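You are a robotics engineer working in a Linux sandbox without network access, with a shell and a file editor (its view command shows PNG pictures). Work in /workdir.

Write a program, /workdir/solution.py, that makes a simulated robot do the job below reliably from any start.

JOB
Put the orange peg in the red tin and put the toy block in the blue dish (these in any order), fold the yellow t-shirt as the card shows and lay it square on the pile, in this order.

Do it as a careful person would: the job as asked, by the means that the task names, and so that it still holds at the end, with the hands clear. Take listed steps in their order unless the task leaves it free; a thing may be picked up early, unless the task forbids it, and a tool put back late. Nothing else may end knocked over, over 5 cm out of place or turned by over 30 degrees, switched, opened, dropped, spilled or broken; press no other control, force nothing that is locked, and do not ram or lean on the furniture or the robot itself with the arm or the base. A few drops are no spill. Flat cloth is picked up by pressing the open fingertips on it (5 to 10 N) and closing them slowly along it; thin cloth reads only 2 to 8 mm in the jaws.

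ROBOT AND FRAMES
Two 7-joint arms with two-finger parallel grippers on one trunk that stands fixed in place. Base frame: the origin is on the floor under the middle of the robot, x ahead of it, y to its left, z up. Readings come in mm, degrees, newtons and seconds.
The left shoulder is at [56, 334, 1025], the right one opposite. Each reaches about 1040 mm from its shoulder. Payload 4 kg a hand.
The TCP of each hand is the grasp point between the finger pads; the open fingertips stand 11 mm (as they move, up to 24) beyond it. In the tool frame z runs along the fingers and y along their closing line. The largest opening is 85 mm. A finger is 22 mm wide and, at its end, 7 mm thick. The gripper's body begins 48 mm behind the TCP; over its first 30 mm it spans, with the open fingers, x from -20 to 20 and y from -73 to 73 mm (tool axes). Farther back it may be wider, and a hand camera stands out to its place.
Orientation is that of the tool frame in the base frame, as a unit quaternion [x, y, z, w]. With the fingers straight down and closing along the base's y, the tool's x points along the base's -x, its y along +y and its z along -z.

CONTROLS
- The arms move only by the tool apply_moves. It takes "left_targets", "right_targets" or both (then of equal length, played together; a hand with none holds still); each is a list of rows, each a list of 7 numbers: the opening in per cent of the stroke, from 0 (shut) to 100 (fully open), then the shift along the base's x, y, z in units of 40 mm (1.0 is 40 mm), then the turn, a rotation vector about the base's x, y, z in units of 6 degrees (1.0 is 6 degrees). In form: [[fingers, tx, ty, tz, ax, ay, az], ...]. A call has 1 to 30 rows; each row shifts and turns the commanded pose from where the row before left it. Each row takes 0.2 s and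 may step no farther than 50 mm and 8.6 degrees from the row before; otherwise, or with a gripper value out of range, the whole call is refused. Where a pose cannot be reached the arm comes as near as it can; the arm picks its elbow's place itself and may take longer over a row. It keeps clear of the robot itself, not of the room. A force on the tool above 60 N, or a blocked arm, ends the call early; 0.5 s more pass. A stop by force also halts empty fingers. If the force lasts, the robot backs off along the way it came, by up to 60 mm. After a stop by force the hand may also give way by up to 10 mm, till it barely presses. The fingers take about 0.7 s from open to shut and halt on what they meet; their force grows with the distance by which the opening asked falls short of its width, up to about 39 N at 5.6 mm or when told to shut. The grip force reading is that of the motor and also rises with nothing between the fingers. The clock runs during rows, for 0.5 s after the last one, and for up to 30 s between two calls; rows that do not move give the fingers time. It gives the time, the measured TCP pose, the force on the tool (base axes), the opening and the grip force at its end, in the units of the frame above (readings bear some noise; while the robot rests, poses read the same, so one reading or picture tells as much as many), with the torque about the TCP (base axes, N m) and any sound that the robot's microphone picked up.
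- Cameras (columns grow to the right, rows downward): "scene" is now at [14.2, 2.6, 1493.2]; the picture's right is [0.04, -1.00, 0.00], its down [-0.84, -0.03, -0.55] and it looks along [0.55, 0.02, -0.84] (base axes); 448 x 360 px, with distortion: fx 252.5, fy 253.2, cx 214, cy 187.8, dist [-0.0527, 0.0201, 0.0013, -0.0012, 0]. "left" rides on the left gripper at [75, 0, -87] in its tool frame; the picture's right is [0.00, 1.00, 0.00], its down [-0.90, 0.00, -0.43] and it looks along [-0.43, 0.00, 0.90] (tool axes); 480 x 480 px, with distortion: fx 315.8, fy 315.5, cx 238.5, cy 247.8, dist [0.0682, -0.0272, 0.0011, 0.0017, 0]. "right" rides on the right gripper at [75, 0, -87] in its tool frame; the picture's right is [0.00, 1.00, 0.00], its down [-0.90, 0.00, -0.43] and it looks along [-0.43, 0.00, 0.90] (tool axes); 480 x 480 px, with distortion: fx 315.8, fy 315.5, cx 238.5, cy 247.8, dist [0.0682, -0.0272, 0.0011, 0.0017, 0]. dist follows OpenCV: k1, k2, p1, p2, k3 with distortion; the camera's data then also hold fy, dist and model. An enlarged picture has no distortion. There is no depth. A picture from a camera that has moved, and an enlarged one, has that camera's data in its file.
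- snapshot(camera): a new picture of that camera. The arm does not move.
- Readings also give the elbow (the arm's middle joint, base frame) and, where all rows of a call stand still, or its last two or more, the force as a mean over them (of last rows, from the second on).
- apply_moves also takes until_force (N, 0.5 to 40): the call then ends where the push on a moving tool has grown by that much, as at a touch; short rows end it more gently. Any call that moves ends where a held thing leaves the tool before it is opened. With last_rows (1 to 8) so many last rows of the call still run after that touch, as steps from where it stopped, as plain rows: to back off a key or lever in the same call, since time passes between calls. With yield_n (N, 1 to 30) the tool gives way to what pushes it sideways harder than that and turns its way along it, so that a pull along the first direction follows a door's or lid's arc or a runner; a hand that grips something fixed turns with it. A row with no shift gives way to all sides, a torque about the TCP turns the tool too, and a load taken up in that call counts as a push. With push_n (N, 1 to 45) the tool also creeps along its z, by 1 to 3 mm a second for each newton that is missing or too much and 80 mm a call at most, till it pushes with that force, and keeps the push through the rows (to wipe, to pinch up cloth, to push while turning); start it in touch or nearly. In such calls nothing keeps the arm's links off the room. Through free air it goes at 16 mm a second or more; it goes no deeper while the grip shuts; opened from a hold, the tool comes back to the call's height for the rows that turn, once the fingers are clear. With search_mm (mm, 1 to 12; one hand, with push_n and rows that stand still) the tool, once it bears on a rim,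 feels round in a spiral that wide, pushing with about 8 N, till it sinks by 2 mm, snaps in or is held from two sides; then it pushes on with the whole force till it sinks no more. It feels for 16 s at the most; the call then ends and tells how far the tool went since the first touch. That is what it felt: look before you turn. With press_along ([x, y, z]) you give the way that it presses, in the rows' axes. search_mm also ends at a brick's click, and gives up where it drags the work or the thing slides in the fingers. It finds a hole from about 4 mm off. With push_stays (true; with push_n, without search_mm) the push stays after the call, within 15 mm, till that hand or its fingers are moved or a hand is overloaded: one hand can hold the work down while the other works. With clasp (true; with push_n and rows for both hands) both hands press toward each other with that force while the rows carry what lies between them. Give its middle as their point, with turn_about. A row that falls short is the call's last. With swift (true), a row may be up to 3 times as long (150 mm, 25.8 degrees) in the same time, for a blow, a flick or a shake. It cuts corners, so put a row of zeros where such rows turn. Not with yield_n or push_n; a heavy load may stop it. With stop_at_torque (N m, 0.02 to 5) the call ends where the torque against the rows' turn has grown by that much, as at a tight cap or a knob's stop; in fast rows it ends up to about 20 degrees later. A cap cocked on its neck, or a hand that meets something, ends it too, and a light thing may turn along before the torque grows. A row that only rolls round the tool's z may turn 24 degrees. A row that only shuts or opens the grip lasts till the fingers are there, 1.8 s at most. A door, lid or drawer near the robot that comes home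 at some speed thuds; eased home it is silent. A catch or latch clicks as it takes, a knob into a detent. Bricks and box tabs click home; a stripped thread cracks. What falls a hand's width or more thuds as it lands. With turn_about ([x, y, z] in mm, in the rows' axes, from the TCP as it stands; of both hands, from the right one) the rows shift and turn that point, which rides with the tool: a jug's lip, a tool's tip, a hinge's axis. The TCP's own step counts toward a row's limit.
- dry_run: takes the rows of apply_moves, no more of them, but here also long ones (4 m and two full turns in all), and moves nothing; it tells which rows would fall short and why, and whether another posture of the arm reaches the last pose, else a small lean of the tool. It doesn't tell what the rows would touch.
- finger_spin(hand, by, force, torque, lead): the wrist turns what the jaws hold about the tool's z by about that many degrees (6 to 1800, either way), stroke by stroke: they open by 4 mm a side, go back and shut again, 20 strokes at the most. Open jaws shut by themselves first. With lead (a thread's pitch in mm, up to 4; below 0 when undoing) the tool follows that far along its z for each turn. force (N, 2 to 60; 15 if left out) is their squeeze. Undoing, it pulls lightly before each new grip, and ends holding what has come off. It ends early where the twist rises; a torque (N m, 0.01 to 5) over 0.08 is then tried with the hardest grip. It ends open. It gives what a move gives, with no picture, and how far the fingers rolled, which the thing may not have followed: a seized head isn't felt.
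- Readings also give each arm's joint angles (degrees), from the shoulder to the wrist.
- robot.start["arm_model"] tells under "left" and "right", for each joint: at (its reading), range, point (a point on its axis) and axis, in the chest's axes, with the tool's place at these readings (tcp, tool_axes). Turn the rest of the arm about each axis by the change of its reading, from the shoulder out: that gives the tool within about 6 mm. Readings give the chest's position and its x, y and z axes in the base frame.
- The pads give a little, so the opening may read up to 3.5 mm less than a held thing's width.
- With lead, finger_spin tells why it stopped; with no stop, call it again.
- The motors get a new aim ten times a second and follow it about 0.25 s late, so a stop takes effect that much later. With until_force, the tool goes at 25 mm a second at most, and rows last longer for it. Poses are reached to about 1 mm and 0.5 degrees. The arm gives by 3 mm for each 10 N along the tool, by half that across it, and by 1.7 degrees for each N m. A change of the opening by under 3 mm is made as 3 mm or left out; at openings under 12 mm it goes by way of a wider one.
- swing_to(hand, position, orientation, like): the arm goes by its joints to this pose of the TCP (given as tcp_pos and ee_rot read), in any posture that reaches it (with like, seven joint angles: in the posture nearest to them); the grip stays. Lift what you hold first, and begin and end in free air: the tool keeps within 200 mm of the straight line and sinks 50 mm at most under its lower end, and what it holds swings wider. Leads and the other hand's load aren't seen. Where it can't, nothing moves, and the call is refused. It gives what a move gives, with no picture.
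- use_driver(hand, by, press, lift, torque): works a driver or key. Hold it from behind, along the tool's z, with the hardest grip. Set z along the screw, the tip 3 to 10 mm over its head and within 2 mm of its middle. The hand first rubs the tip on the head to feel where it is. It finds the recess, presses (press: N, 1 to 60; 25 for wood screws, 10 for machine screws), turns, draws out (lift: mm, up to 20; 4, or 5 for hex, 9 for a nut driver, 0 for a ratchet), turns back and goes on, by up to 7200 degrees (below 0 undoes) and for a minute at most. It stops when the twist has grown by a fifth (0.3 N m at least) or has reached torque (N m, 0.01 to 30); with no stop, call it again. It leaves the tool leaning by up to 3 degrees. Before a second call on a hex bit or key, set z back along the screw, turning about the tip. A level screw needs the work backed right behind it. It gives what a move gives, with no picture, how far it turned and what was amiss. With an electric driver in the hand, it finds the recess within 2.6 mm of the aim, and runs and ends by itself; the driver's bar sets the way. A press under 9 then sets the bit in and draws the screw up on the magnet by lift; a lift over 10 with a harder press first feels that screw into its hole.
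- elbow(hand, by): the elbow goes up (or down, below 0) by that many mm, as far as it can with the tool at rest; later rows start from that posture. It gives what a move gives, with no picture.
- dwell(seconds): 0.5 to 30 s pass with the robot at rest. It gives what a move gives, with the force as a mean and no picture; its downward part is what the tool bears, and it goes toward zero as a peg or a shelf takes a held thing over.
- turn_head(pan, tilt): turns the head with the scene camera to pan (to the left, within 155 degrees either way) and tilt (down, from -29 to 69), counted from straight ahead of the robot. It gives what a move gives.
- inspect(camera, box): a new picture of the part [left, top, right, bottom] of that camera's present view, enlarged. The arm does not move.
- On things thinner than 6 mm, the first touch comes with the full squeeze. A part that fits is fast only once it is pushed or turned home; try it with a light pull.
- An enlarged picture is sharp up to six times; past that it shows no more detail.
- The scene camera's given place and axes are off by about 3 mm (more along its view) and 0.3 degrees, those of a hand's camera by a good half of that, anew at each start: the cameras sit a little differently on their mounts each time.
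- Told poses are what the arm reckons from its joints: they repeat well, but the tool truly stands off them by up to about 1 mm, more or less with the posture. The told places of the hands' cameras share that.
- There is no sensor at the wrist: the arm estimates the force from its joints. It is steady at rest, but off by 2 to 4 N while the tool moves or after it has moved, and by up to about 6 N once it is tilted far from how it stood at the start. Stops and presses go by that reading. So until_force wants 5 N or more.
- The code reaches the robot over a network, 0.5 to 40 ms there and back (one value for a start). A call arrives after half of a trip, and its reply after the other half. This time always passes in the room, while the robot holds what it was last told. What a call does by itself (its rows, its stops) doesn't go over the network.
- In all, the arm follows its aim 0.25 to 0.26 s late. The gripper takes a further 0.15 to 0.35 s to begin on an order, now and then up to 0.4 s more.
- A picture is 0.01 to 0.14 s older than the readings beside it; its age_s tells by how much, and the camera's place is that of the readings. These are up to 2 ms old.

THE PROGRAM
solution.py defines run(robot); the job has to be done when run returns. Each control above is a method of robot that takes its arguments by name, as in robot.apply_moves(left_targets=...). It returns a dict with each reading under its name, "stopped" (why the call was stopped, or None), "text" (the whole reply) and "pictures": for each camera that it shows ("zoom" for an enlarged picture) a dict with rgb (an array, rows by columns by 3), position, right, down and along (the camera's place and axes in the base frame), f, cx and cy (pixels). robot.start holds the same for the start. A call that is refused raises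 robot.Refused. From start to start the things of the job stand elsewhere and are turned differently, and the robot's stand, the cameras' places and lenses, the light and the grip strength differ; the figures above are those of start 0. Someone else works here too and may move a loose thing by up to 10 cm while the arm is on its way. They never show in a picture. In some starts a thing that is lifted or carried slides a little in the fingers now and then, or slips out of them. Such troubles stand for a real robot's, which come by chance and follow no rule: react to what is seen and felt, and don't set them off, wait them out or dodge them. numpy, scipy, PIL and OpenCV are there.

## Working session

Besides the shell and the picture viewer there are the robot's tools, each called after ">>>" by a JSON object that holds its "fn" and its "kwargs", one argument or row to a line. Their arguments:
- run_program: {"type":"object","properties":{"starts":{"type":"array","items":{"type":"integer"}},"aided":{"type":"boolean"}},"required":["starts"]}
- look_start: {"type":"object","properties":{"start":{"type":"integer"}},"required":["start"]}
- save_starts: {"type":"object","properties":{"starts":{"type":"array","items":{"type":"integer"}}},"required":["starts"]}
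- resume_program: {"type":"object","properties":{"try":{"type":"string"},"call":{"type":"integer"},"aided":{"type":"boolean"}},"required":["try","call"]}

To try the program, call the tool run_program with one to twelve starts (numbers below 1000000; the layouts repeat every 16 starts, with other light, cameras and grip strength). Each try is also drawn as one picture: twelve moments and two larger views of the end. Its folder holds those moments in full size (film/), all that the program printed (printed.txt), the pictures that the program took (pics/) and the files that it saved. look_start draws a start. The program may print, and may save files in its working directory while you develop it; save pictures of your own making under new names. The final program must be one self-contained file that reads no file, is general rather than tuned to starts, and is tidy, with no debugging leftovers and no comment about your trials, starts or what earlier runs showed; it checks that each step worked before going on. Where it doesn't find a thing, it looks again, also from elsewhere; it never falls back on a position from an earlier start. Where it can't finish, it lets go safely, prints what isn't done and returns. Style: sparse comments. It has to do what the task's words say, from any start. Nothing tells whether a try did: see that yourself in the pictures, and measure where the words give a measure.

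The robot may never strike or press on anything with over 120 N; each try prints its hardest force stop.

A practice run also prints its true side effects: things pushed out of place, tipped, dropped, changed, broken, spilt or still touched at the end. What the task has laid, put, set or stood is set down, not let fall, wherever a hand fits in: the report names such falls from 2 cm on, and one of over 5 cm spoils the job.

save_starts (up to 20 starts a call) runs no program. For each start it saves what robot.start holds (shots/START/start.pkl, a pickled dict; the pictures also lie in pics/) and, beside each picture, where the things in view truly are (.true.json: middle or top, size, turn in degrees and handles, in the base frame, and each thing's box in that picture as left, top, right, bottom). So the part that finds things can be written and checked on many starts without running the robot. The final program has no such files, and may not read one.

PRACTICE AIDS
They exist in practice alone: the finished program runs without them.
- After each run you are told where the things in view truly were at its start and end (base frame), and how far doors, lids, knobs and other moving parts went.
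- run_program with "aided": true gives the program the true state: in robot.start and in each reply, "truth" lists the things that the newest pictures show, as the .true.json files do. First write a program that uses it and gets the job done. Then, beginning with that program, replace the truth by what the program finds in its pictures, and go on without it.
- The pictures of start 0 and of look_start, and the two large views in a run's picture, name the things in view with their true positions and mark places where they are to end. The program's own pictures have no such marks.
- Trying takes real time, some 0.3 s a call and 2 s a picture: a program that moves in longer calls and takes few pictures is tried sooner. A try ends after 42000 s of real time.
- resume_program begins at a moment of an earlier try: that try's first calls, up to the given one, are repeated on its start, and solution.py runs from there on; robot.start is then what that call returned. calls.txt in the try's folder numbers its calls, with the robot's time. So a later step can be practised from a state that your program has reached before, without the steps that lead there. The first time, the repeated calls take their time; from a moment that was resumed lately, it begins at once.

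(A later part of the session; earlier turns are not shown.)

View /tmp/b.png

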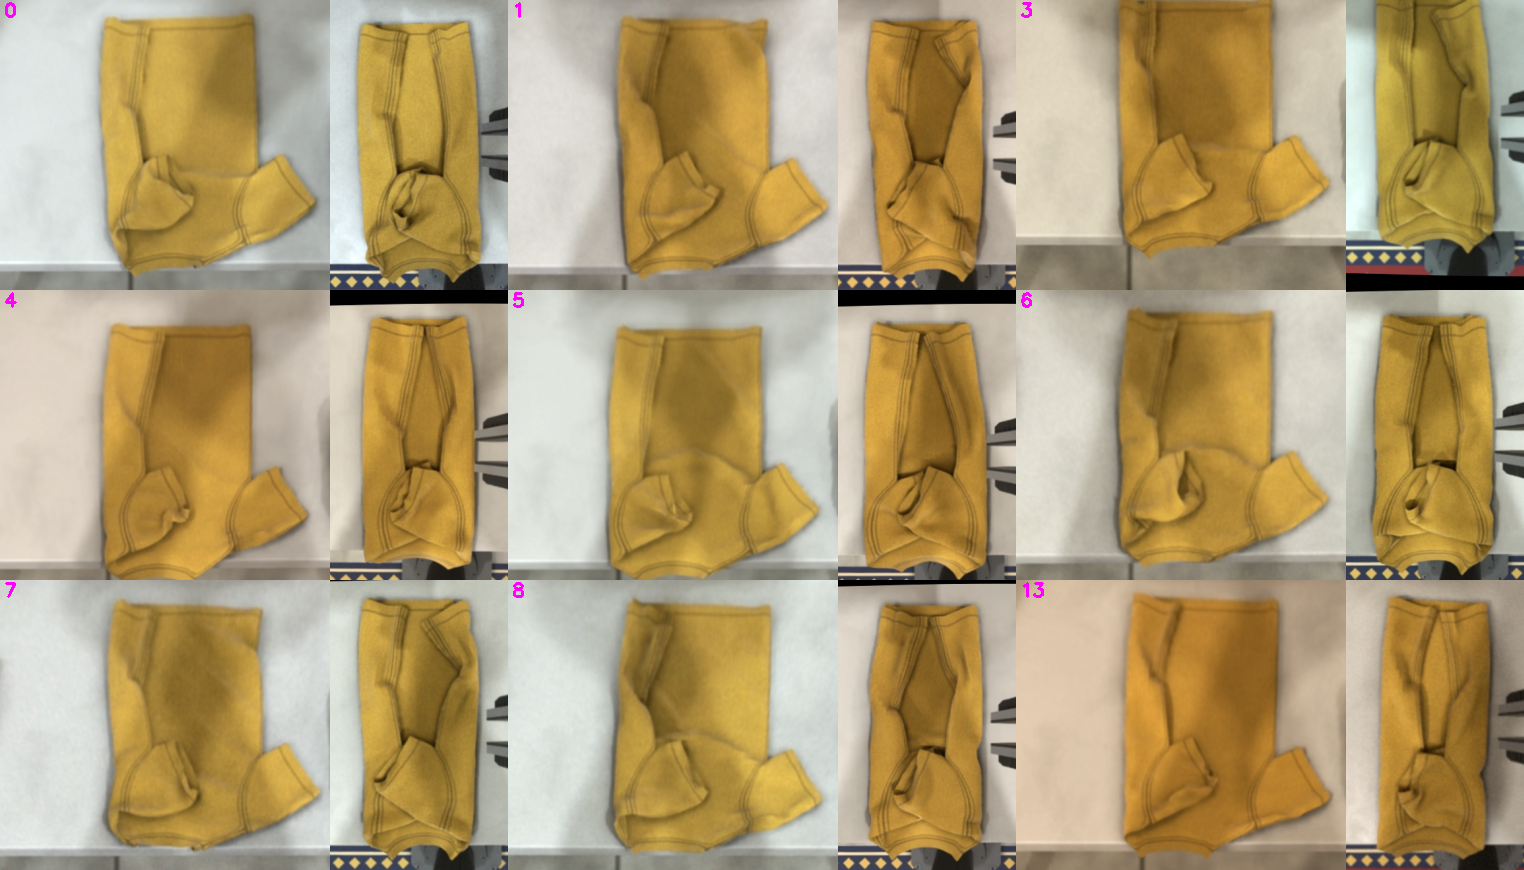

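View /tmp/a.png

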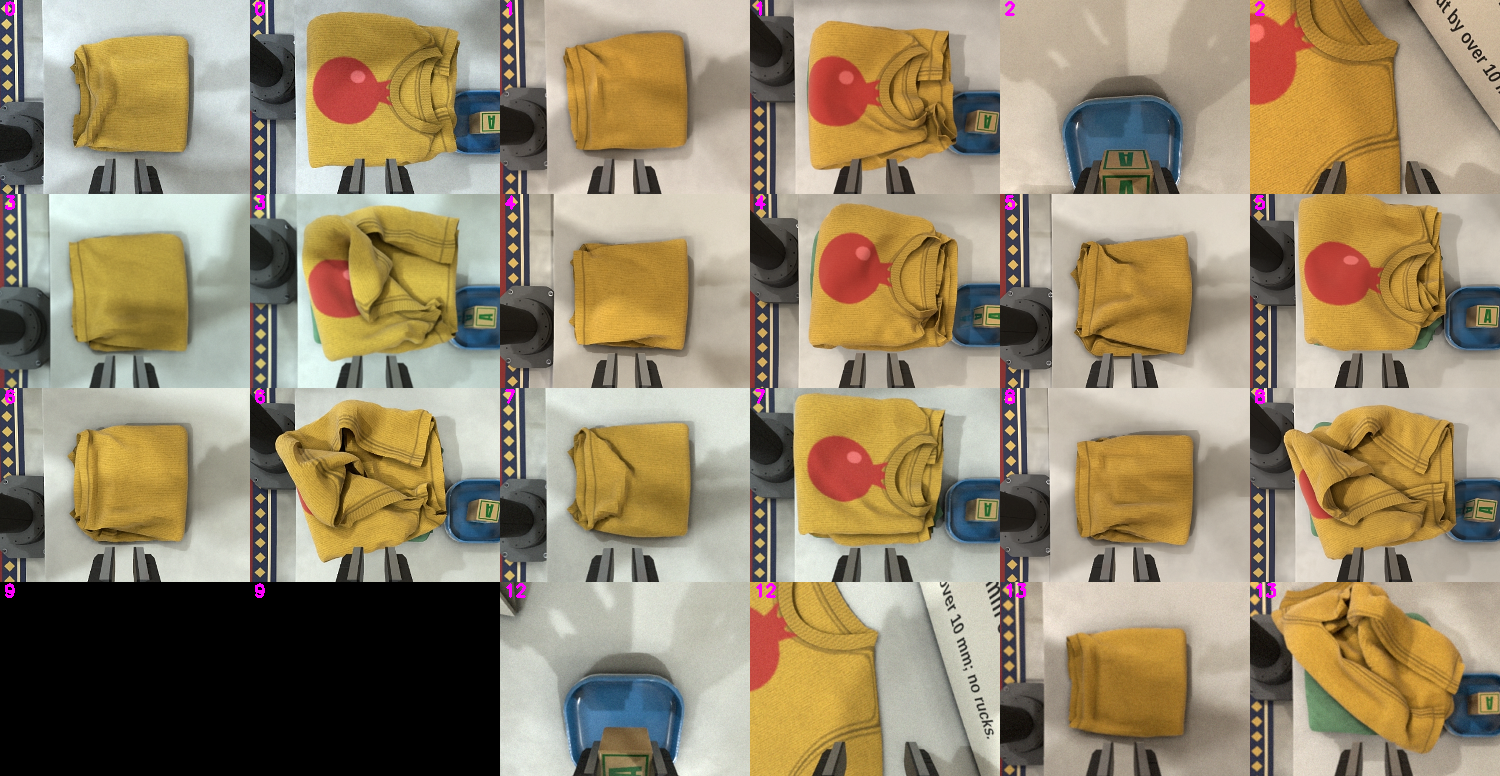

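```bash
cd /workdir; wc -l parts/*.py; cat parts/a.py parts/dev.py; cat dev/mk.sh
```

```text
  186 parts/a.py
  224 parts/b.py
  142 parts/c.py
  376 parts/d.py
   25 parts/dev.py
   61 parts/e.py
 1014 total
"""Put the peg in the tin and the block in the dish, then fold the t-shirt on to the pile."""
from dataclasses import dataclass, replace

import cv2
import numpy as np
from scipy import ndimage, optimize
from scipy.spatial.transform import Rotation

SIDE = {"left": 1, "right": -1}
X, Y, Z = np.eye(3)
TABLE = 740.0
CLOTH = TABLE + 3
NEAREST = 380.0
FINGERTIP = np.array([0, 0, 24.0])
MM_PER_PERCENT = 0.85


class Trouble(Exception):
    """A step that could not be done."""


# Geometry

def unit(v):
    return np.asarray(v, float) / np.linalg.norm(v)


def level(p, z=0.0):
    return np.array([p[0], p[1], z], float)


def across(v):
    return np.cross(Z, v)


def heading(degrees):
    return np.array([np.cos(np.radians(degrees)), np.sin(np.radians(degrees)), 0])


def bearing(v):
    return np.degrees(np.arctan2(v[1], v[0]))


def turn(axis, degrees):
    return Rotation.from_rotvec(unit(axis) * degrees, degrees=True)


def attitude(facing, lean=0.0, tilt=0.0, toward=X):
    """Fingers down with the camera on the `facing` side, swung that way by lean and `toward` by tilt."""
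    facing = unit(level(facing))
    down = Rotation.from_matrix(np.stack([facing, np.cross(-Z, facing), -Z], 1))
    return turn(np.cross(-Z, toward), tilt) * turn(np.cross(-Z, facing), lean) * down


def stretch(hand, tip, rot):
    """Distance from the shoulder to the wrist with the fingertips at tip."""
    return np.linalg.norm(tip - rot.apply([0, 0, 334]) - [56, 334 * SIDE[hand], 1025])


def least_lean(hand, tip, facing, least=0, tilt=0.0, toward=X):
    """The smallest lean with which the hand gets to tip."""
    leans = np.arange(least, 66.0)
    spans = np.array([stretch(hand, tip, attitude(facing, a, tilt, toward)) for a in leans])
    return leans[np.argmax(spans < 708)] if spans.min() < 708 else leans[spans.argmin()]


# Motion

class Rig:
    """The robot, moved by waypoints of its fingertips."""

    def __init__(self, robot):
        self.robot = robot
        self.now = robot.start
        self.gap = {hand: min(85.0, self.width(hand)) for hand in SIDE}
        self.scene = None

    def rot(self, hand):
        return Rotation.from_quat(self.now[hand + "_ee_rot"])

    def tip(self, hand):
        return self.now[hand + "_tcp_pos"] + self.rot(hand).apply(FINGERTIP)

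    def width(self, hand):
        return self.now[hand + "_gripper_width"]

    def force(self, hand):
        return np.array(self.now[hand + "_ft_force"])

    def send(self, rows, **options):
        """rows: hand -> [(opening in mm, shift, turn in degrees)]. True if they all ran."""
        targets = {hand + "_targets": [[float(min(100, gap / MM_PER_PERCENT)), *map(float, shift / 40),
                                        *map(float, spin / 6)] for gap, shift, spin in own]
                   for hand, own in rows.items()}
        self.now = self.robot.apply_moves(**targets, **options)
        self.gap.update({hand: own[-1][0] for hand, own in rows.items()})
        return not self.now["stopped"] and "out of reach" not in self.now["text"]

    def move(self, paths, step=45.0, **options):
        """paths: hand -> equally many (tip, rotation or None). True if the hands got there."""
        rows = {hand: [] for hand in paths}
        at = {hand: (self.tip(hand), self.rot(hand)) for hand in paths}
        for goals in zip(*paths.values()):
            legs = {}
            for hand, (tip, rot) in zip(paths, goals):
                tip0, rot0 = at[hand]
                rot = rot0 if rot is None else rot
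                shift = tip - rot.apply(FINGERTIP) - tip0 + rot0.apply(FINGERTIP)
                legs[hand] = shift, (rot * rot0.inv()).as_rotvec(degrees=True)
                at[hand] = tip, rot
            n = max(int(max(np.linalg.norm(shift) / step, np.linalg.norm(spin) / 8)) + 1
                    for shift, spin in legs.values())
            for hand, (shift, spin) in legs.items():
                rows[hand] += [(self.gap[hand], shift / n, spin / n)] * n
        count = len(next(iter(rows.values())))
        return all(self.send({hand: own[i:i + 30] for hand, own in rows.items()}, **options)
                   for i in range(0, count, 30))

    def go(self, paths, step=45.0):
        """Like move, for moves that have to arrive."""
        if not self.move(paths, step):
            if max(np.linalg.norm(self.tip(hand) - path[-1][0]) for hand, path in paths.items()) > 8:
                raise Trouble("an arm could not make its move")

    def shift(self, shifts, step=45.0, **options):
        return self.move({hand: [(self.tip(hand) + by, None)] for hand, by in shifts.items()}, step, **options)

    def jaws(self, gaps, rows=1, **options):
        return self.send({hand: [(gap, np.zeros(3), np.zeros(3))] * rows for hand, gap in gaps.items()}, **options)

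    def travel(self, goals, height=TABLE + 140):
        """Through free air to hand -> (tip, rotation), the camera turning by way of the far side."""
        paths = {}
        for hand, (tip, rot) in goals.items():
            here = self.tip(hand)
            start, end = level(here, max(here[2], height)), level(tip, max(tip[2], height))
            first, last = (bearing(r.apply(X)) for r in (self.rot(hand), rot))
            half = (rot * self.rot(hand).inv()).as_rotvec() / 2
            middle = Rotation.from_rotvec(half) * self.rot(hand)
            if abs(first - last) > 150:
                middle = attitude(heading((first + last) / 2))
            paths[hand] = [(within_reach(hand, start, self.rot(hand)), None),
                           (within_reach(hand, (start + end) / 2, middle), middle),
                           (within_reach(hand, end, rot), rot), (tip, rot)]
        self.go(paths)

    def park(self, *hands):
        goals = {hand: rest_pose(hand) for hand in hands or SIDE}
        goals = {hand: pose for hand, pose in goals.items() if np.linalg.norm(self.tip(hand) - pose[0]) > 15}
        if goals:
            self.travel(goals)

    def unwind(self, hand):
        """To the resting place in the usual posture, whatever the wrist's present turn."""
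        tip, rot = rest_pose(hand)
        self.shift({hand: Z * max(0, tip[2] - self.tip(hand)[2])})
        self.now = self.robot.swing_to(hand=hand, position=(tip - rot.apply(FINGERTIP)).tolist(),
                                       orientation=rot.as_quat().tolist(), like=[0, 35, -20, 90, 10, 65, -10])

    def snapshot(self, camera):
        return self.robot.snapshot(camera=camera)["pictures"][camera]

    def survey(self, middle, half):
        """An enlarged scene picture of a square of the table."""
        corners = [level(middle, z) + [dx, dy, 0] for dx in (-half, half) for dy in (-half, half)
                   for z in (TABLE, TABLE + 60)]
        pixels = project(self.scene, np.array(corners))
        size = self.scene["rgb"].shape[1::-1]
        box = np.r_[np.clip(pixels.min(0), 0, size), np.clip(pixels.max(0) + 1, 0, size)]
        return self.robot.inspect(camera="scene", box=[int(v) for v in box])["pictures"]["zoom"]


def rest_pose(hand):
    return np.array([430, 560 * SIDE[hand], TABLE + 230]), attitude(X)


def within_reach(hand, tip, rot):
    """tip, drawn level toward or away from the shoulder as far as the arm needs."""
    for _ in range(40):
        span = stretch(hand, tip, rot)
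        if 270 < span < 715:
            break
        out = unit(level(tip - rot.apply([0, 0, 334]) - [56, 334 * SIDE[hand], 0]))
        tip = tip + out * (5 if span <= 270 else -5)
    return tip


import time
np.set_printoptions(precision=2, suppress=True)
T0 = time.time()
K = dict(upto=4, flip_at=35, flip_tilt=3, flip_lean=20, flip_roll=26, flip_roll2=8, flip_pitch=18, flip_top=30, flip_c=34, flip_w=9, flip_collar=-30, flip_far=55, flip_u=348, flip_w0=5, flip_sweep=40, flip_out=40, half=90,
         arch=0.9, seam_u=45, seam_c=27, seam_t=10, seam_h=10, seam_s=20, seam_l=-5, cuff_at=21, cuff_c=21, cuff_t=0, cuff_h=10, cuff_s=18, cuff_l=2, cuff_u=0,
         hem_slant=8, hem_lean=38, hem_apart=130, hem_c=26, hem_tilt=3, hem_t=10, hem_short=8, hem_len=392, hem_bow=0.98, hem_h=20, hem_s=22, hem_w=1, hem_draw=42,
         top_slant=15, top_apart=108, top_lean=36, top_c=46, top_tilt=15, top_th=8, top_push=8, top_w=2, lay_slant=15, lay_end=-4, lay_touch=5, lay_h=14, lay_p=1.4, lay_s=48)
VARIANTS = {}
def setup(robot):
    k = START_OF.get(round(robot.start["pictures"]["scene"]["f"] + robot.start["pictures"]["left"]["f"] * 1000, 1))
    K.update(VARIANTS.get("all", {})); K.update(VARIANTS.get(k, {}))
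def note(rig, tag):
    n = rig.now; i = lambda v: [int(round(x)) for x in v]
    open("log.txt", "a").write(" ".join([f"{tag} t={n['t']} rt={time.time()-T0:.0f}", "STOP " + str(n["stopped"])[:100] if n["stopped"] else ""]
        + [f"| {h[0]} {i(rig.tip(h))} F{i(rig.force(h))} w{rig.width(h)}" for h in SIDE if np.linalg.norm(rig.tip(h)-rest_pose(h)[0])>15]) + "\n")
def peek(rig, *cams):
    for c in cams: rig.snapshot(c)
_send = Rig.send
def _logged(self, rows, **o):
    ok = _send(self, rows, **o)
    if not ok or "heard" in self.now["text"] or "sound" in self.now["text"]:
        note(self, "!! " + " / ".join(l[:160] for l in self.now["text"].splitlines() if any(w in l for w in ("short", "sound", "heard", "slid", "reach"))) + " q" + str([[int(a) for a in self.now[h+"_joint angles"]] for h in rows]))
    return ok
Rig.send = _logged
#!/bin/bash
# usage: mk.sh 'python dict of variants'
cd /workdir; cat parts/a.py parts/b.py parts/c.py parts/d.py parts/e.py parts/dev.py > solution.py; python3 dev/keys.py >> solution.py; echo "VARIANTS = ${1:-{\}}" >> solution.py; python3 -c "import ast;ast.parse(open('solution.py').read())" && tail -1 solution.py
```

```bash
cd /workdir; cat parts/b.py
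```

```text
# Seeing

# Log ratios (red/green, green/blue) against the white of the table.
COLOURS = {"table": [(0, 0)], "shirt": [(0.24, 0.81), (0.28, 1.1)], "red": [(0.93, 0.11), (1.3, 0.2)],
           "orange": [(0.58, 0.55), (0.75, 0.85)], "green": [(-0.32, 0.2)], "blue": [(-0.42, -0.32), (-0.8, -0.43)],
           "wood": [(0.1, 0.3)], "letter": [(-0.3, 0.55)]}


def project(picture, points):
    d = points - np.asarray(picture["position"])
    depth = np.maximum(d @ picture["along"], 1)
    x, y = d @ picture["right"] / depth, d @ picture["down"] / depth
    if "dist" in picture:
        k1, k2, p1, p2, k3 = picture["dist"]
        r = x * x + y * y
        s = 1 + np.minimum(r, 2.5) * (k1 + np.minimum(r, 2.5) * (k2 + np.minimum(r, 2.5) * k3))
        x, y = x * s + 2 * p1 * x * y + p2 * (r + 2 * x * x), y * s + p1 * (r + 2 * y * y) + 2 * p2 * x * y
    return np.stack([picture["f"] * x + picture["cx"], picture.get("fy", picture["f"]) * y + picture["cy"]], -1)


def chroma(rgb):
    log = np.log(rgb.astype(np.float32) + 3)
    return log[..., :2] - log[..., 1:]


def white_of(picture):
    """The chroma of the bright, pale parts of a picture."""
    rgb = cv2.blur(picture["rgb"], (5, 5)).reshape(-1, 3)
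    tint, light = chroma(rgb), rgb.mean(1)
    pale = (np.linalg.norm(tint - (0.03, 0.07), axis=1) < 0.2) & (light > 60) & (rgb.max(1) < 250)
    if pale.mean() < 0.02:
        return np.array([0.03, 0.07])
    return np.median(tint[pale & (light >= np.median(light[pale]))], axis=0)


class Plan:
    """A picture as seen from straight above at height z, a millimetre to the cell, sorted by colour."""

    def __init__(self, picture, middle, half, z=CLOTH):
        self.corner, self.z = np.round(middle[:2]) - half, z
        cells = np.moveaxis(np.indices((2 * half + 1,) * 2), 0, -1)
        pixels = project(picture, self.place(cells)).astype(np.float32)
        self.seen = ((pixels >= 1) & (pixels <= np.array(picture["rgb"].shape[1::-1]) - 2)).all(-1)
        self.rgb = cv2.remap(cv2.GaussianBlur(picture["rgb"], (0, 0), 0.8), pixels, None, cv2.INTER_LINEAR)
        self.tint = chroma(self.rgb) - white_of(picture)
        far = [np.min([np.linalg.norm(self.tint - c, axis=-1) for c in shades], 0) for shades in COLOURS.values()]
        self.dark = self.rgb.max(-1) < 45
        self.label = np.where(self.seen & ~self.dark, np.argmin(far, 0), -1)

    def place(self, cells):
        return np.concatenate([cells + self.corner, np.full(cells.shape[:-1] + (1,), self.z)], -1)

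    def points(self, mask):
        return self.place(np.argwhere(mask))

    def sample(self, grid, points):
        return ndimage.map_coordinates(grid.astype(np.float32), np.moveaxis(points[..., :2] - self.corner, -1, 0),
                                       order=1)

    def mask(self, *names):
        return np.isin(self.label, [list(COLOURS).index(name) for name in names])

    def shirt(self):
        """The yellow shirt with its print."""
        found = blobs(self.mask("shirt"), 2)
        if not found:
            return np.zeros_like(self.seen)
        rim = morph(found[0], cv2.MORPH_DILATE, 4) & (self.tint[..., 1] > 0.33) & (self.label >= 0)
        return ndimage.binary_fill_holes(morph(found[0] | rim, cv2.MORPH_CLOSE, 4))


def morph(mask, operation, radius):
    disc = cv2.getStructuringElement(cv2.MORPH_ELLIPSE, (2 * radius + 1,) * 2)
    return cv2.morphologyEx(mask.astype(np.uint8), operation, disc) > 0


def blobs(mask, radius):
    """The parts of a mask that are thicker than a disc, the largest first."""
    labels, count = ndimage.label(morph(mask, cv2.MORPH_OPEN, radius))
    areas = np.bincount(labels.ravel(), minlength=count + 1)[1:]
    return [labels == i + 1 for i in np.argsort(-areas)[:12] if areas[i] > 150]


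@dataclass
class Box:
    middle: np.ndarray
    axis: np.ndarray
    length: float
    width: float

    def corners(self):
        return np.array([self.middle + i * self.length / 2 * self.axis + j * self.width / 2 * across(self.axis)
                         for i, j in ((1, 1), (1, -1), (-1, -1), (-1, 1))])

    def distance(self, points):
        d = np.abs((points - self.middle) @ np.stack([self.axis, across(self.axis)], 1))
        return np.linalg.norm(np.maximum(d - (self.length / 2, self.width / 2), 0), axis=-1)

    def along(self, direction):
        """The same box, with the side nearest to a direction as its axis."""
        quarters = int(round((bearing(direction) - bearing(self.axis)) / 90))
        sizes = (self.width, self.length) if quarters % 2 else (self.length, self.width)
        return Box(self.middle, heading(bearing(self.axis) + 90 * quarters), *sizes)


def box_round(points):
    middle, (a, b), angle = cv2.minAreaRect(points[:, :2].astype(np.float32))
    return Box(level(middle, points[0, 2]), heading(angle if a >= b else angle + 90), max(a, b), min(a, b))


@dataclass
class Kind:
    """What a thing looks like: its colours, its height and the limits of its outline."""
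    name: str
    colours: tuple
    height: float
    lengths: tuple
    widths: tuple


PEG = Kind("orange peg", ("orange",), 17, (55, 115), (12, 55))
BLOCK = Kind("toy block", ("wood", "letter"), 32, (24, 75), (22, 60))
TIN = Kind("red tin", ("red",), 40, (95, 200), (90, 180))
DISH = Kind("blue dish", ("blue",), 20, (75, 150), (65, 130))


def find(kind, picture, middle, half, floor=TABLE):
    """The outline of a thing in a picture, or None."""
    plan = Plan(picture, middle, half, floor + kind.height / 2)
    mask = plan.mask(*kind.colours)
    for other in {"green", "shirt", "red"} - set(kind.colours):
        mask &= ~morph(morph(plan.mask(other), cv2.MORPH_OPEN, 10), cv2.MORPH_DILATE, 3)
    mask = morph(morph(mask, cv2.MORPH_OPEN, 1), cv2.MORPH_CLOSE, 8 if kind is PEG else 3)
    shirt, found = plan.shirt(), []
    for blob in blobs(mask, 8 if kind is BLOCK else 2):
        box = box_round(plan.points(blob))
        filled = ndimage.binary_fill_holes(blob).sum() / (box.length * box.width)
        fits = kind.lengths[0] < box.length < kind.lengths[1] and kind.widths[0] < box.width < kind.widths[1]
        ring = morph(blob, cv2.MORPH_DILATE, 14) & ~morph(blob, cv2.MORPH_DILATE, 5)
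        distinct = (kind is not BLOCK or plan.mask("letter", "green")[blob].mean() > 0.02
                    or plan.mask("table", "blue")[ring].mean() > 0.7 and plan.tint[blob, 0].mean() > 0.15)
        if fits and distinct and filled > 0.5 and shirt[blob].mean() < 0.5 and box.middle[0] > NEAREST:
            found.append(box)
    return min(found, key=lambda box: np.linalg.norm(level(box.middle - middle)), default=None)


def find_pile(picture, middle, half, z):
    """The top of the pile, if it lies at height z."""
    plan = Plan(picture, middle, half, z)
    for blob in blobs(morph(plan.mask("green"), cv2.MORPH_CLOSE, 3), 8):
        box = box_round(plan.points(blob)).along(X)
        if min(box.length, box.width) > 120:
            return box
    return None


def table_edge(picture, inside):
    """How far ahead the table begins, given a point near its front."""
    plan = Plan(picture, inside, 250, TABLE)
    light = np.log(plan.rgb.astype(np.float32) + 10)
    change = np.abs(ndimage.gaussian_filter1d(light, 1.5, axis=0, order=1)).sum(-1)
    profile = np.percentile(change, 30, axis=1)[150:245]
    peaks = np.flatnonzero((profile == ndimage.maximum_filter1d(profile, 7)) & (profile > 0.3 * profile.max()))
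    return plan.corner[0] + 150 + peaks[-1]


# Half of a t-shirt's outline: from the hem along the shirt, and out from its middle.
HEM_CORNER, ARMPIT, CUFF_LOW, CUFF_TOP, SHOULDER, COLLAR, NECK = OUTLINE = np.array(
    [(0, 151), (236, 151), (225, 186), (306, 230), (364, 123), (399, 50), (385, 25)], float)


@dataclass
class Shirt:
    hem: np.ndarray
    axis: np.ndarray
    scale: np.ndarray
    match: float = 0.0
    face_up: bool = False

    def at(self, point, side=1):
        """A point of the outline; side is 1 on the robot's left."""
        u, v = np.asarray(point) * self.scale
        return self.hem + u * self.axis + v * self.out(side)

    def out(self, side):
        return across(self.axis) * np.sign(self.axis[0]) * side

    def outline(self):
        return np.array([self.at(p) for p in OUTLINE] + [self.at(p, -1) for p in OUTLINE[::-1]])


def fit_shirt(plan):
    """The pose of the spread shirt, or None."""
    mask = plan.shirt()
    if mask.sum() < 40000:
        return None
    centre = plan.points(mask).mean(0)

    def placed(p):
        axis = heading(p[2])
        return Shirt(centre + [p[0], p[1], 0] - 200 * axis, axis, 1 + np.array(p[3:]) / 200)

    def misfit(p):
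        drawn = np.zeros(mask.shape, np.uint8)
        cv2.fillPoly(drawn, [np.int32((placed(p).outline()[:, :2] - plan.corner)[:, ::-1] * 16)], 1, shift=4)
        return np.count_nonzero(drawn ^ mask) / np.count_nonzero(mask)

    guess = np.array(min(([0, 0, a, 0, 0] for a in range(0, 360, 10)), key=misfit), float)
    best = optimize.minimize(misfit, guess, method="Nelder-Mead", options={
        "initial_simplex": guess + np.r_[np.zeros((1, 5)), 6 * np.eye(5)], "xatol": 0.2, "fatol": 1e-3})
    return replace(placed(best.x), match=1 - best.fun, face_up=(plan.mask("red") & mask).sum() > 800)


def edge_offset(plan, mask, point, out, reach=30, half=10):
    """How far beyond point, along out, the cloth ends; None if its edge isn't in sight."""
    steps = np.arange(-reach, reach + 1.0)
    grid = point + steps[:, None, None] * out + np.arange(-half, half + 1.0)[:, None] * across(out)
    cloth = plan.sample(mask, grid) > 0.5
    clear = plan.sample(plan.seen & ~plan.dark, grid) > 0.5
    ends = [np.flatnonzero(line)[-1] for line in cloth.T if line.any()]
    ends = [steps[i] + 0.5 for i in ends if i < len(steps) - 4 and clear[i + 4].mean() > 0.5]
    return float(np.median(ends)) if len(ends) > half else None
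```

```bash
cd /workdir; cat parts/c.py parts/e.py
```

```text
# Looking for things

def shoulder_line(hand, point):
    return unit(level(point - [56, 334 * SIDE[hand], 0]))


def look_down(rig, hand, middle, radius, height, facing=None):
    """A picture from the hand's camera, from straight above, with the fingers out of the way."""
    facing = shoulder_line(hand, middle) if facing is None else facing
    rot = attitude(facing, 25)
    tip = level(middle, TABLE + height - 132) - facing * max(radius - 10, 35)
    rig.travel({hand: (within_reach(hand, tip, rot), rot)}, tip[2])
    return rig.snapshot(hand)


def search(rig, finder, name, sides=(1, -1, 0)):
    """finder(picture, middle, half), tried over the table with the scene camera and then with the hands."""
    rig.park()
    for side in sides:
        middle = np.array([620, 340 * side, TABLE])
        found = finder(rig.survey(middle, 260), middle, 280)
        if found:
            return found
    for side in sides:
        hand = "left" if side >= 0 else "right"
        for x in (520, 690):
            middle = np.array([x, 340 * side, TABLE])
            found = finder(look_down(rig, hand, middle, 70, 360, X), middle, 280)
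            if found:
                return found
        rig.park(hand)
    raise Trouble(f"the {name} was not found")


def search_for(rig, kind, side):
    return search(rig, lambda *view: find(kind, *view), kind.name, (side, -side, 0))


def close_look(rig, hand, kind, box):
    """A thing's outline from straight above it, following it if it has been moved."""
    small = kind.height * kind.lengths[1] < 2500
    height = 230 if small else 270
    for _ in range(5):
        picture = look_down(rig, hand, box.middle, box.length / 2, height)
        found = find(kind, picture, box.middle, 220)
        if found and np.linalg.norm(level(found.middle - box.middle)) < 25:
            return found
        box, height = found or box, height if found else height + 60
    return None


# The peg and the block

def choose_grasp(hand, kind, box, goal, obstacles):
    """The direction and lean of a grasp that has room and reaches both places."""
    options = []
    for quarter in range(0, 360, 90 if kind is BLOCK else 180):
        facing = heading(bearing(box.axis) + quarter)
        if facing @ shoulder_line(hand, box.middle) < -0.3:
            continue
        lean = max(least_lean(hand, level(box.middle, TABLE + 20), facing),
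                   least_lean(hand, level(goal, TABLE + 20), shoulder_line(hand, goal)))
        fingers = box.middle + np.outer((-55, -30, 30, 55), across(facing))
        room = min([other.distance(fingers).min() for other in obstacles] + [25])
        options.append((2 * room - lean + facing[0], facing, lean))
    return max(options, key=lambda option: option[0])[1:]


def pick(rig, hand, kind, box, goal, obstacles):
    """True once the thing is in the fingers and lifted."""
    facing, lean = choose_grasp(hand, kind, box, goal, obstacles)
    rot, low = attitude(facing, lean), TABLE + 0.25 * kind.height + 10 * np.sin(np.radians(lean)) + 1

    def grasp_point(found):
        return level(found.middle, low) + facing * np.tan(np.radians(lean)) * kind.height / 4

    rig.jaws({hand: min(box.width, 36) + 24})
    rig.travel({hand: (grasp_point(box) + Z * 75, rot)}, TABLE + 90)
    again = find(kind, rig.snapshot(hand), box.middle, 150)
    if not again or np.linalg.norm(level(again.middle - box.middle)) > 10:
        return False
    rig.go({hand: [(grasp_point(box) + Z * (kind.height + 2), rot)]})
    if not rig.move({hand: [(grasp_point(box), rot)]}, 5, until_force=8):
        rig.shift({hand: Z * 90})
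        return False
    rig.jaws({hand: 0})
    rig.shift({hand: Z * 20}, 10)
    note(rig, "picked")
    return rig.width(hand) > 5


def set_down(rig, hand, kind, vessel, box, pile):
    """Carry the held thing low to the vessel and lower it to the floor there; True once it is let go."""
    lean = np.degrees(np.arccos(min(1, -rig.rot(hand).apply(Z)[2])))
    low = TABLE + 5 + 0.25 * kind.height + 10 * np.sin(np.radians(lean))
    for _ in range(5):
        rot = attitude(shoulder_line(hand, box.middle), lean)
        above = level(box.middle, low + vessel.height + 14)
        blocked = pile.distance(np.linspace(rig.tip(hand), above)).min() < 45
        rig.travel({hand: (above, rot)}, low + 75 if blocked else above[2])
        seen = find(vessel, rig.snapshot(hand), box.middle, 150, TABLE + vessel.height / 2)
        note(rig, f"vessel {seen and seen.middle - box.middle}")
        if seen and np.linalg.norm(level(seen.middle - box.middle)) < 12:
            if rig.move({hand: [(level(box.middle, low + 12), rot)]}, 5, until_force=8):
                rig.move({hand: [(level(box.middle, low - 6), rot)]}, 1.5, until_force=6)
            if rig.tip(hand)[2] < low + 14 and rig.width(hand) > 5:
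                rig.jaws({hand: rig.width(hand) + 14}, 3)
                rig.shift({hand: Z * 20}, 10)
                rig.shift({hand: Z * 80})
                return True
        if rig.width(hand) < 5:
            return False
        box = close_look(rig, hand, vessel, box) or search_for(rig, vessel, SIDE[hand])
    raise Trouble(f"the {kind.name} did not reach the floor of the {vessel.name}")


def lies_in(rig, hand, kind, vessel, box):
    """The vessel's outline, if the thing is in it."""
    box = close_look(rig, hand, vessel, box)
    found = box and find(kind, rig.snapshot(hand), box.middle, 120, TABLE + 4)
    if found and np.linalg.norm(level(found.middle - box.middle)) < (box.width - found.width) / 2:
        return box
    return None


def stow(rig, kind, vessel, side, pile):
    """Put a thing into its vessel; gives the vessel's outline."""
    for _ in range(6):
        target, box = search_for(rig, vessel, side), search_for(rig, kind, side)
        hand = "left" if (target.middle + box.middle)[1] > 0 else "right"
        target = close_look(rig, hand, vessel, target)
        box = target and close_look(rig, hand, kind, box)
        try:
            if box and pick(rig, hand, kind, box, target.middle, (pile, target)):
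                target = set_down(rig, hand, kind, vessel, target, pile) and lies_in(rig, hand, kind, vessel, target)
                if target:
                    return target
        except Trouble:
            if rig.width(hand) > 5:
                raise
    raise Trouble(f"the {kind.name} is not in the {vessel.name}")


def search_pile(rig):
    return search(rig, lambda *view: find_pile(*view, TABLE + 60), "pile", (-1, 1, 0))


def fold_shirt(rig, pile, tin):
    shirt = spread_shirt(rig, np.array([630, 40, TABLE]))
    edge = table_edge(rig.survey(shirt.hem, 250), shirt.hem)
    lane = max(pile.corners()[:, 1].max() + 262, min(0, tin.corners()[:, 1].min() - 245))
    note(rig, f"edge {edge} lane {lane}")
    middle = np.array([edge + 190, lane, TABLE])
    for _ in range(3):
        if shirt.face_up:
            turn_face_down(rig, shirt, lane, edge)
            shirt = spread_shirt(rig, middle)
    if shirt.face_up:
        raise Trouble("the t-shirt could not be turned face down")
    if K["upto"] < 2: return
    for side in SIDE.values():
        fold_side(rig, shirt, side, K["half"])
    if K["upto"] < 3: return
    box, cloth = outline_from_above(rig, shirt.at((200, 0)), TABLE + 6)
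    note(rig, f"strip {box}")
    for _ in range(3):
        if box.length > 260:
            fold_hem(rig, box, cloth, edge)
            box, cloth = outline_from_above(rig, middle - 60 * X, TABLE + 8)
            note(rig, f"bundle {box}")
    if box.length > 260:
        raise Trouble("the hem could not be brought up to the collar")
    if K["upto"] < 4: return
    pile = measure_pile(rig, search_pile(rig))
    note(rig, f"pile {pile}")
    for deeper in (0, 6, 12):
        if turn_on_to_pile(rig, box, cloth, pile, edge, deeper):
            break
        box, cloth = outline_from_above(rig, box.middle, TABLE + 8)
    else:
        raise Trouble("the folded t-shirt could not be lifted")
    rig.park()
    rig.survey(pile.middle, 140)
    note(rig, f"end {outline_from_above(rig, pile.middle, pile.middle[2] + 12)[0]}")


def run(robot):
    rig = Rig(robot)
    setup(robot)
    try:
        rig.now = robot.turn_head(pan=0, tilt=50)
        rig.scene = rig.snapshot("scene")
        for hand in SIDE:
            rig.unwind(hand)
        pile = search_pile(rig)
        tin = stow(rig, PEG, TIN, 1, pile)
        stow(rig, BLOCK, DISH, -1, pile)
        fold_shirt(rig, pile, tin)
        rig.park()
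    except Trouble as trouble:
        note(rig, f"TROUBLE {trouble}")
        print(trouble)
```

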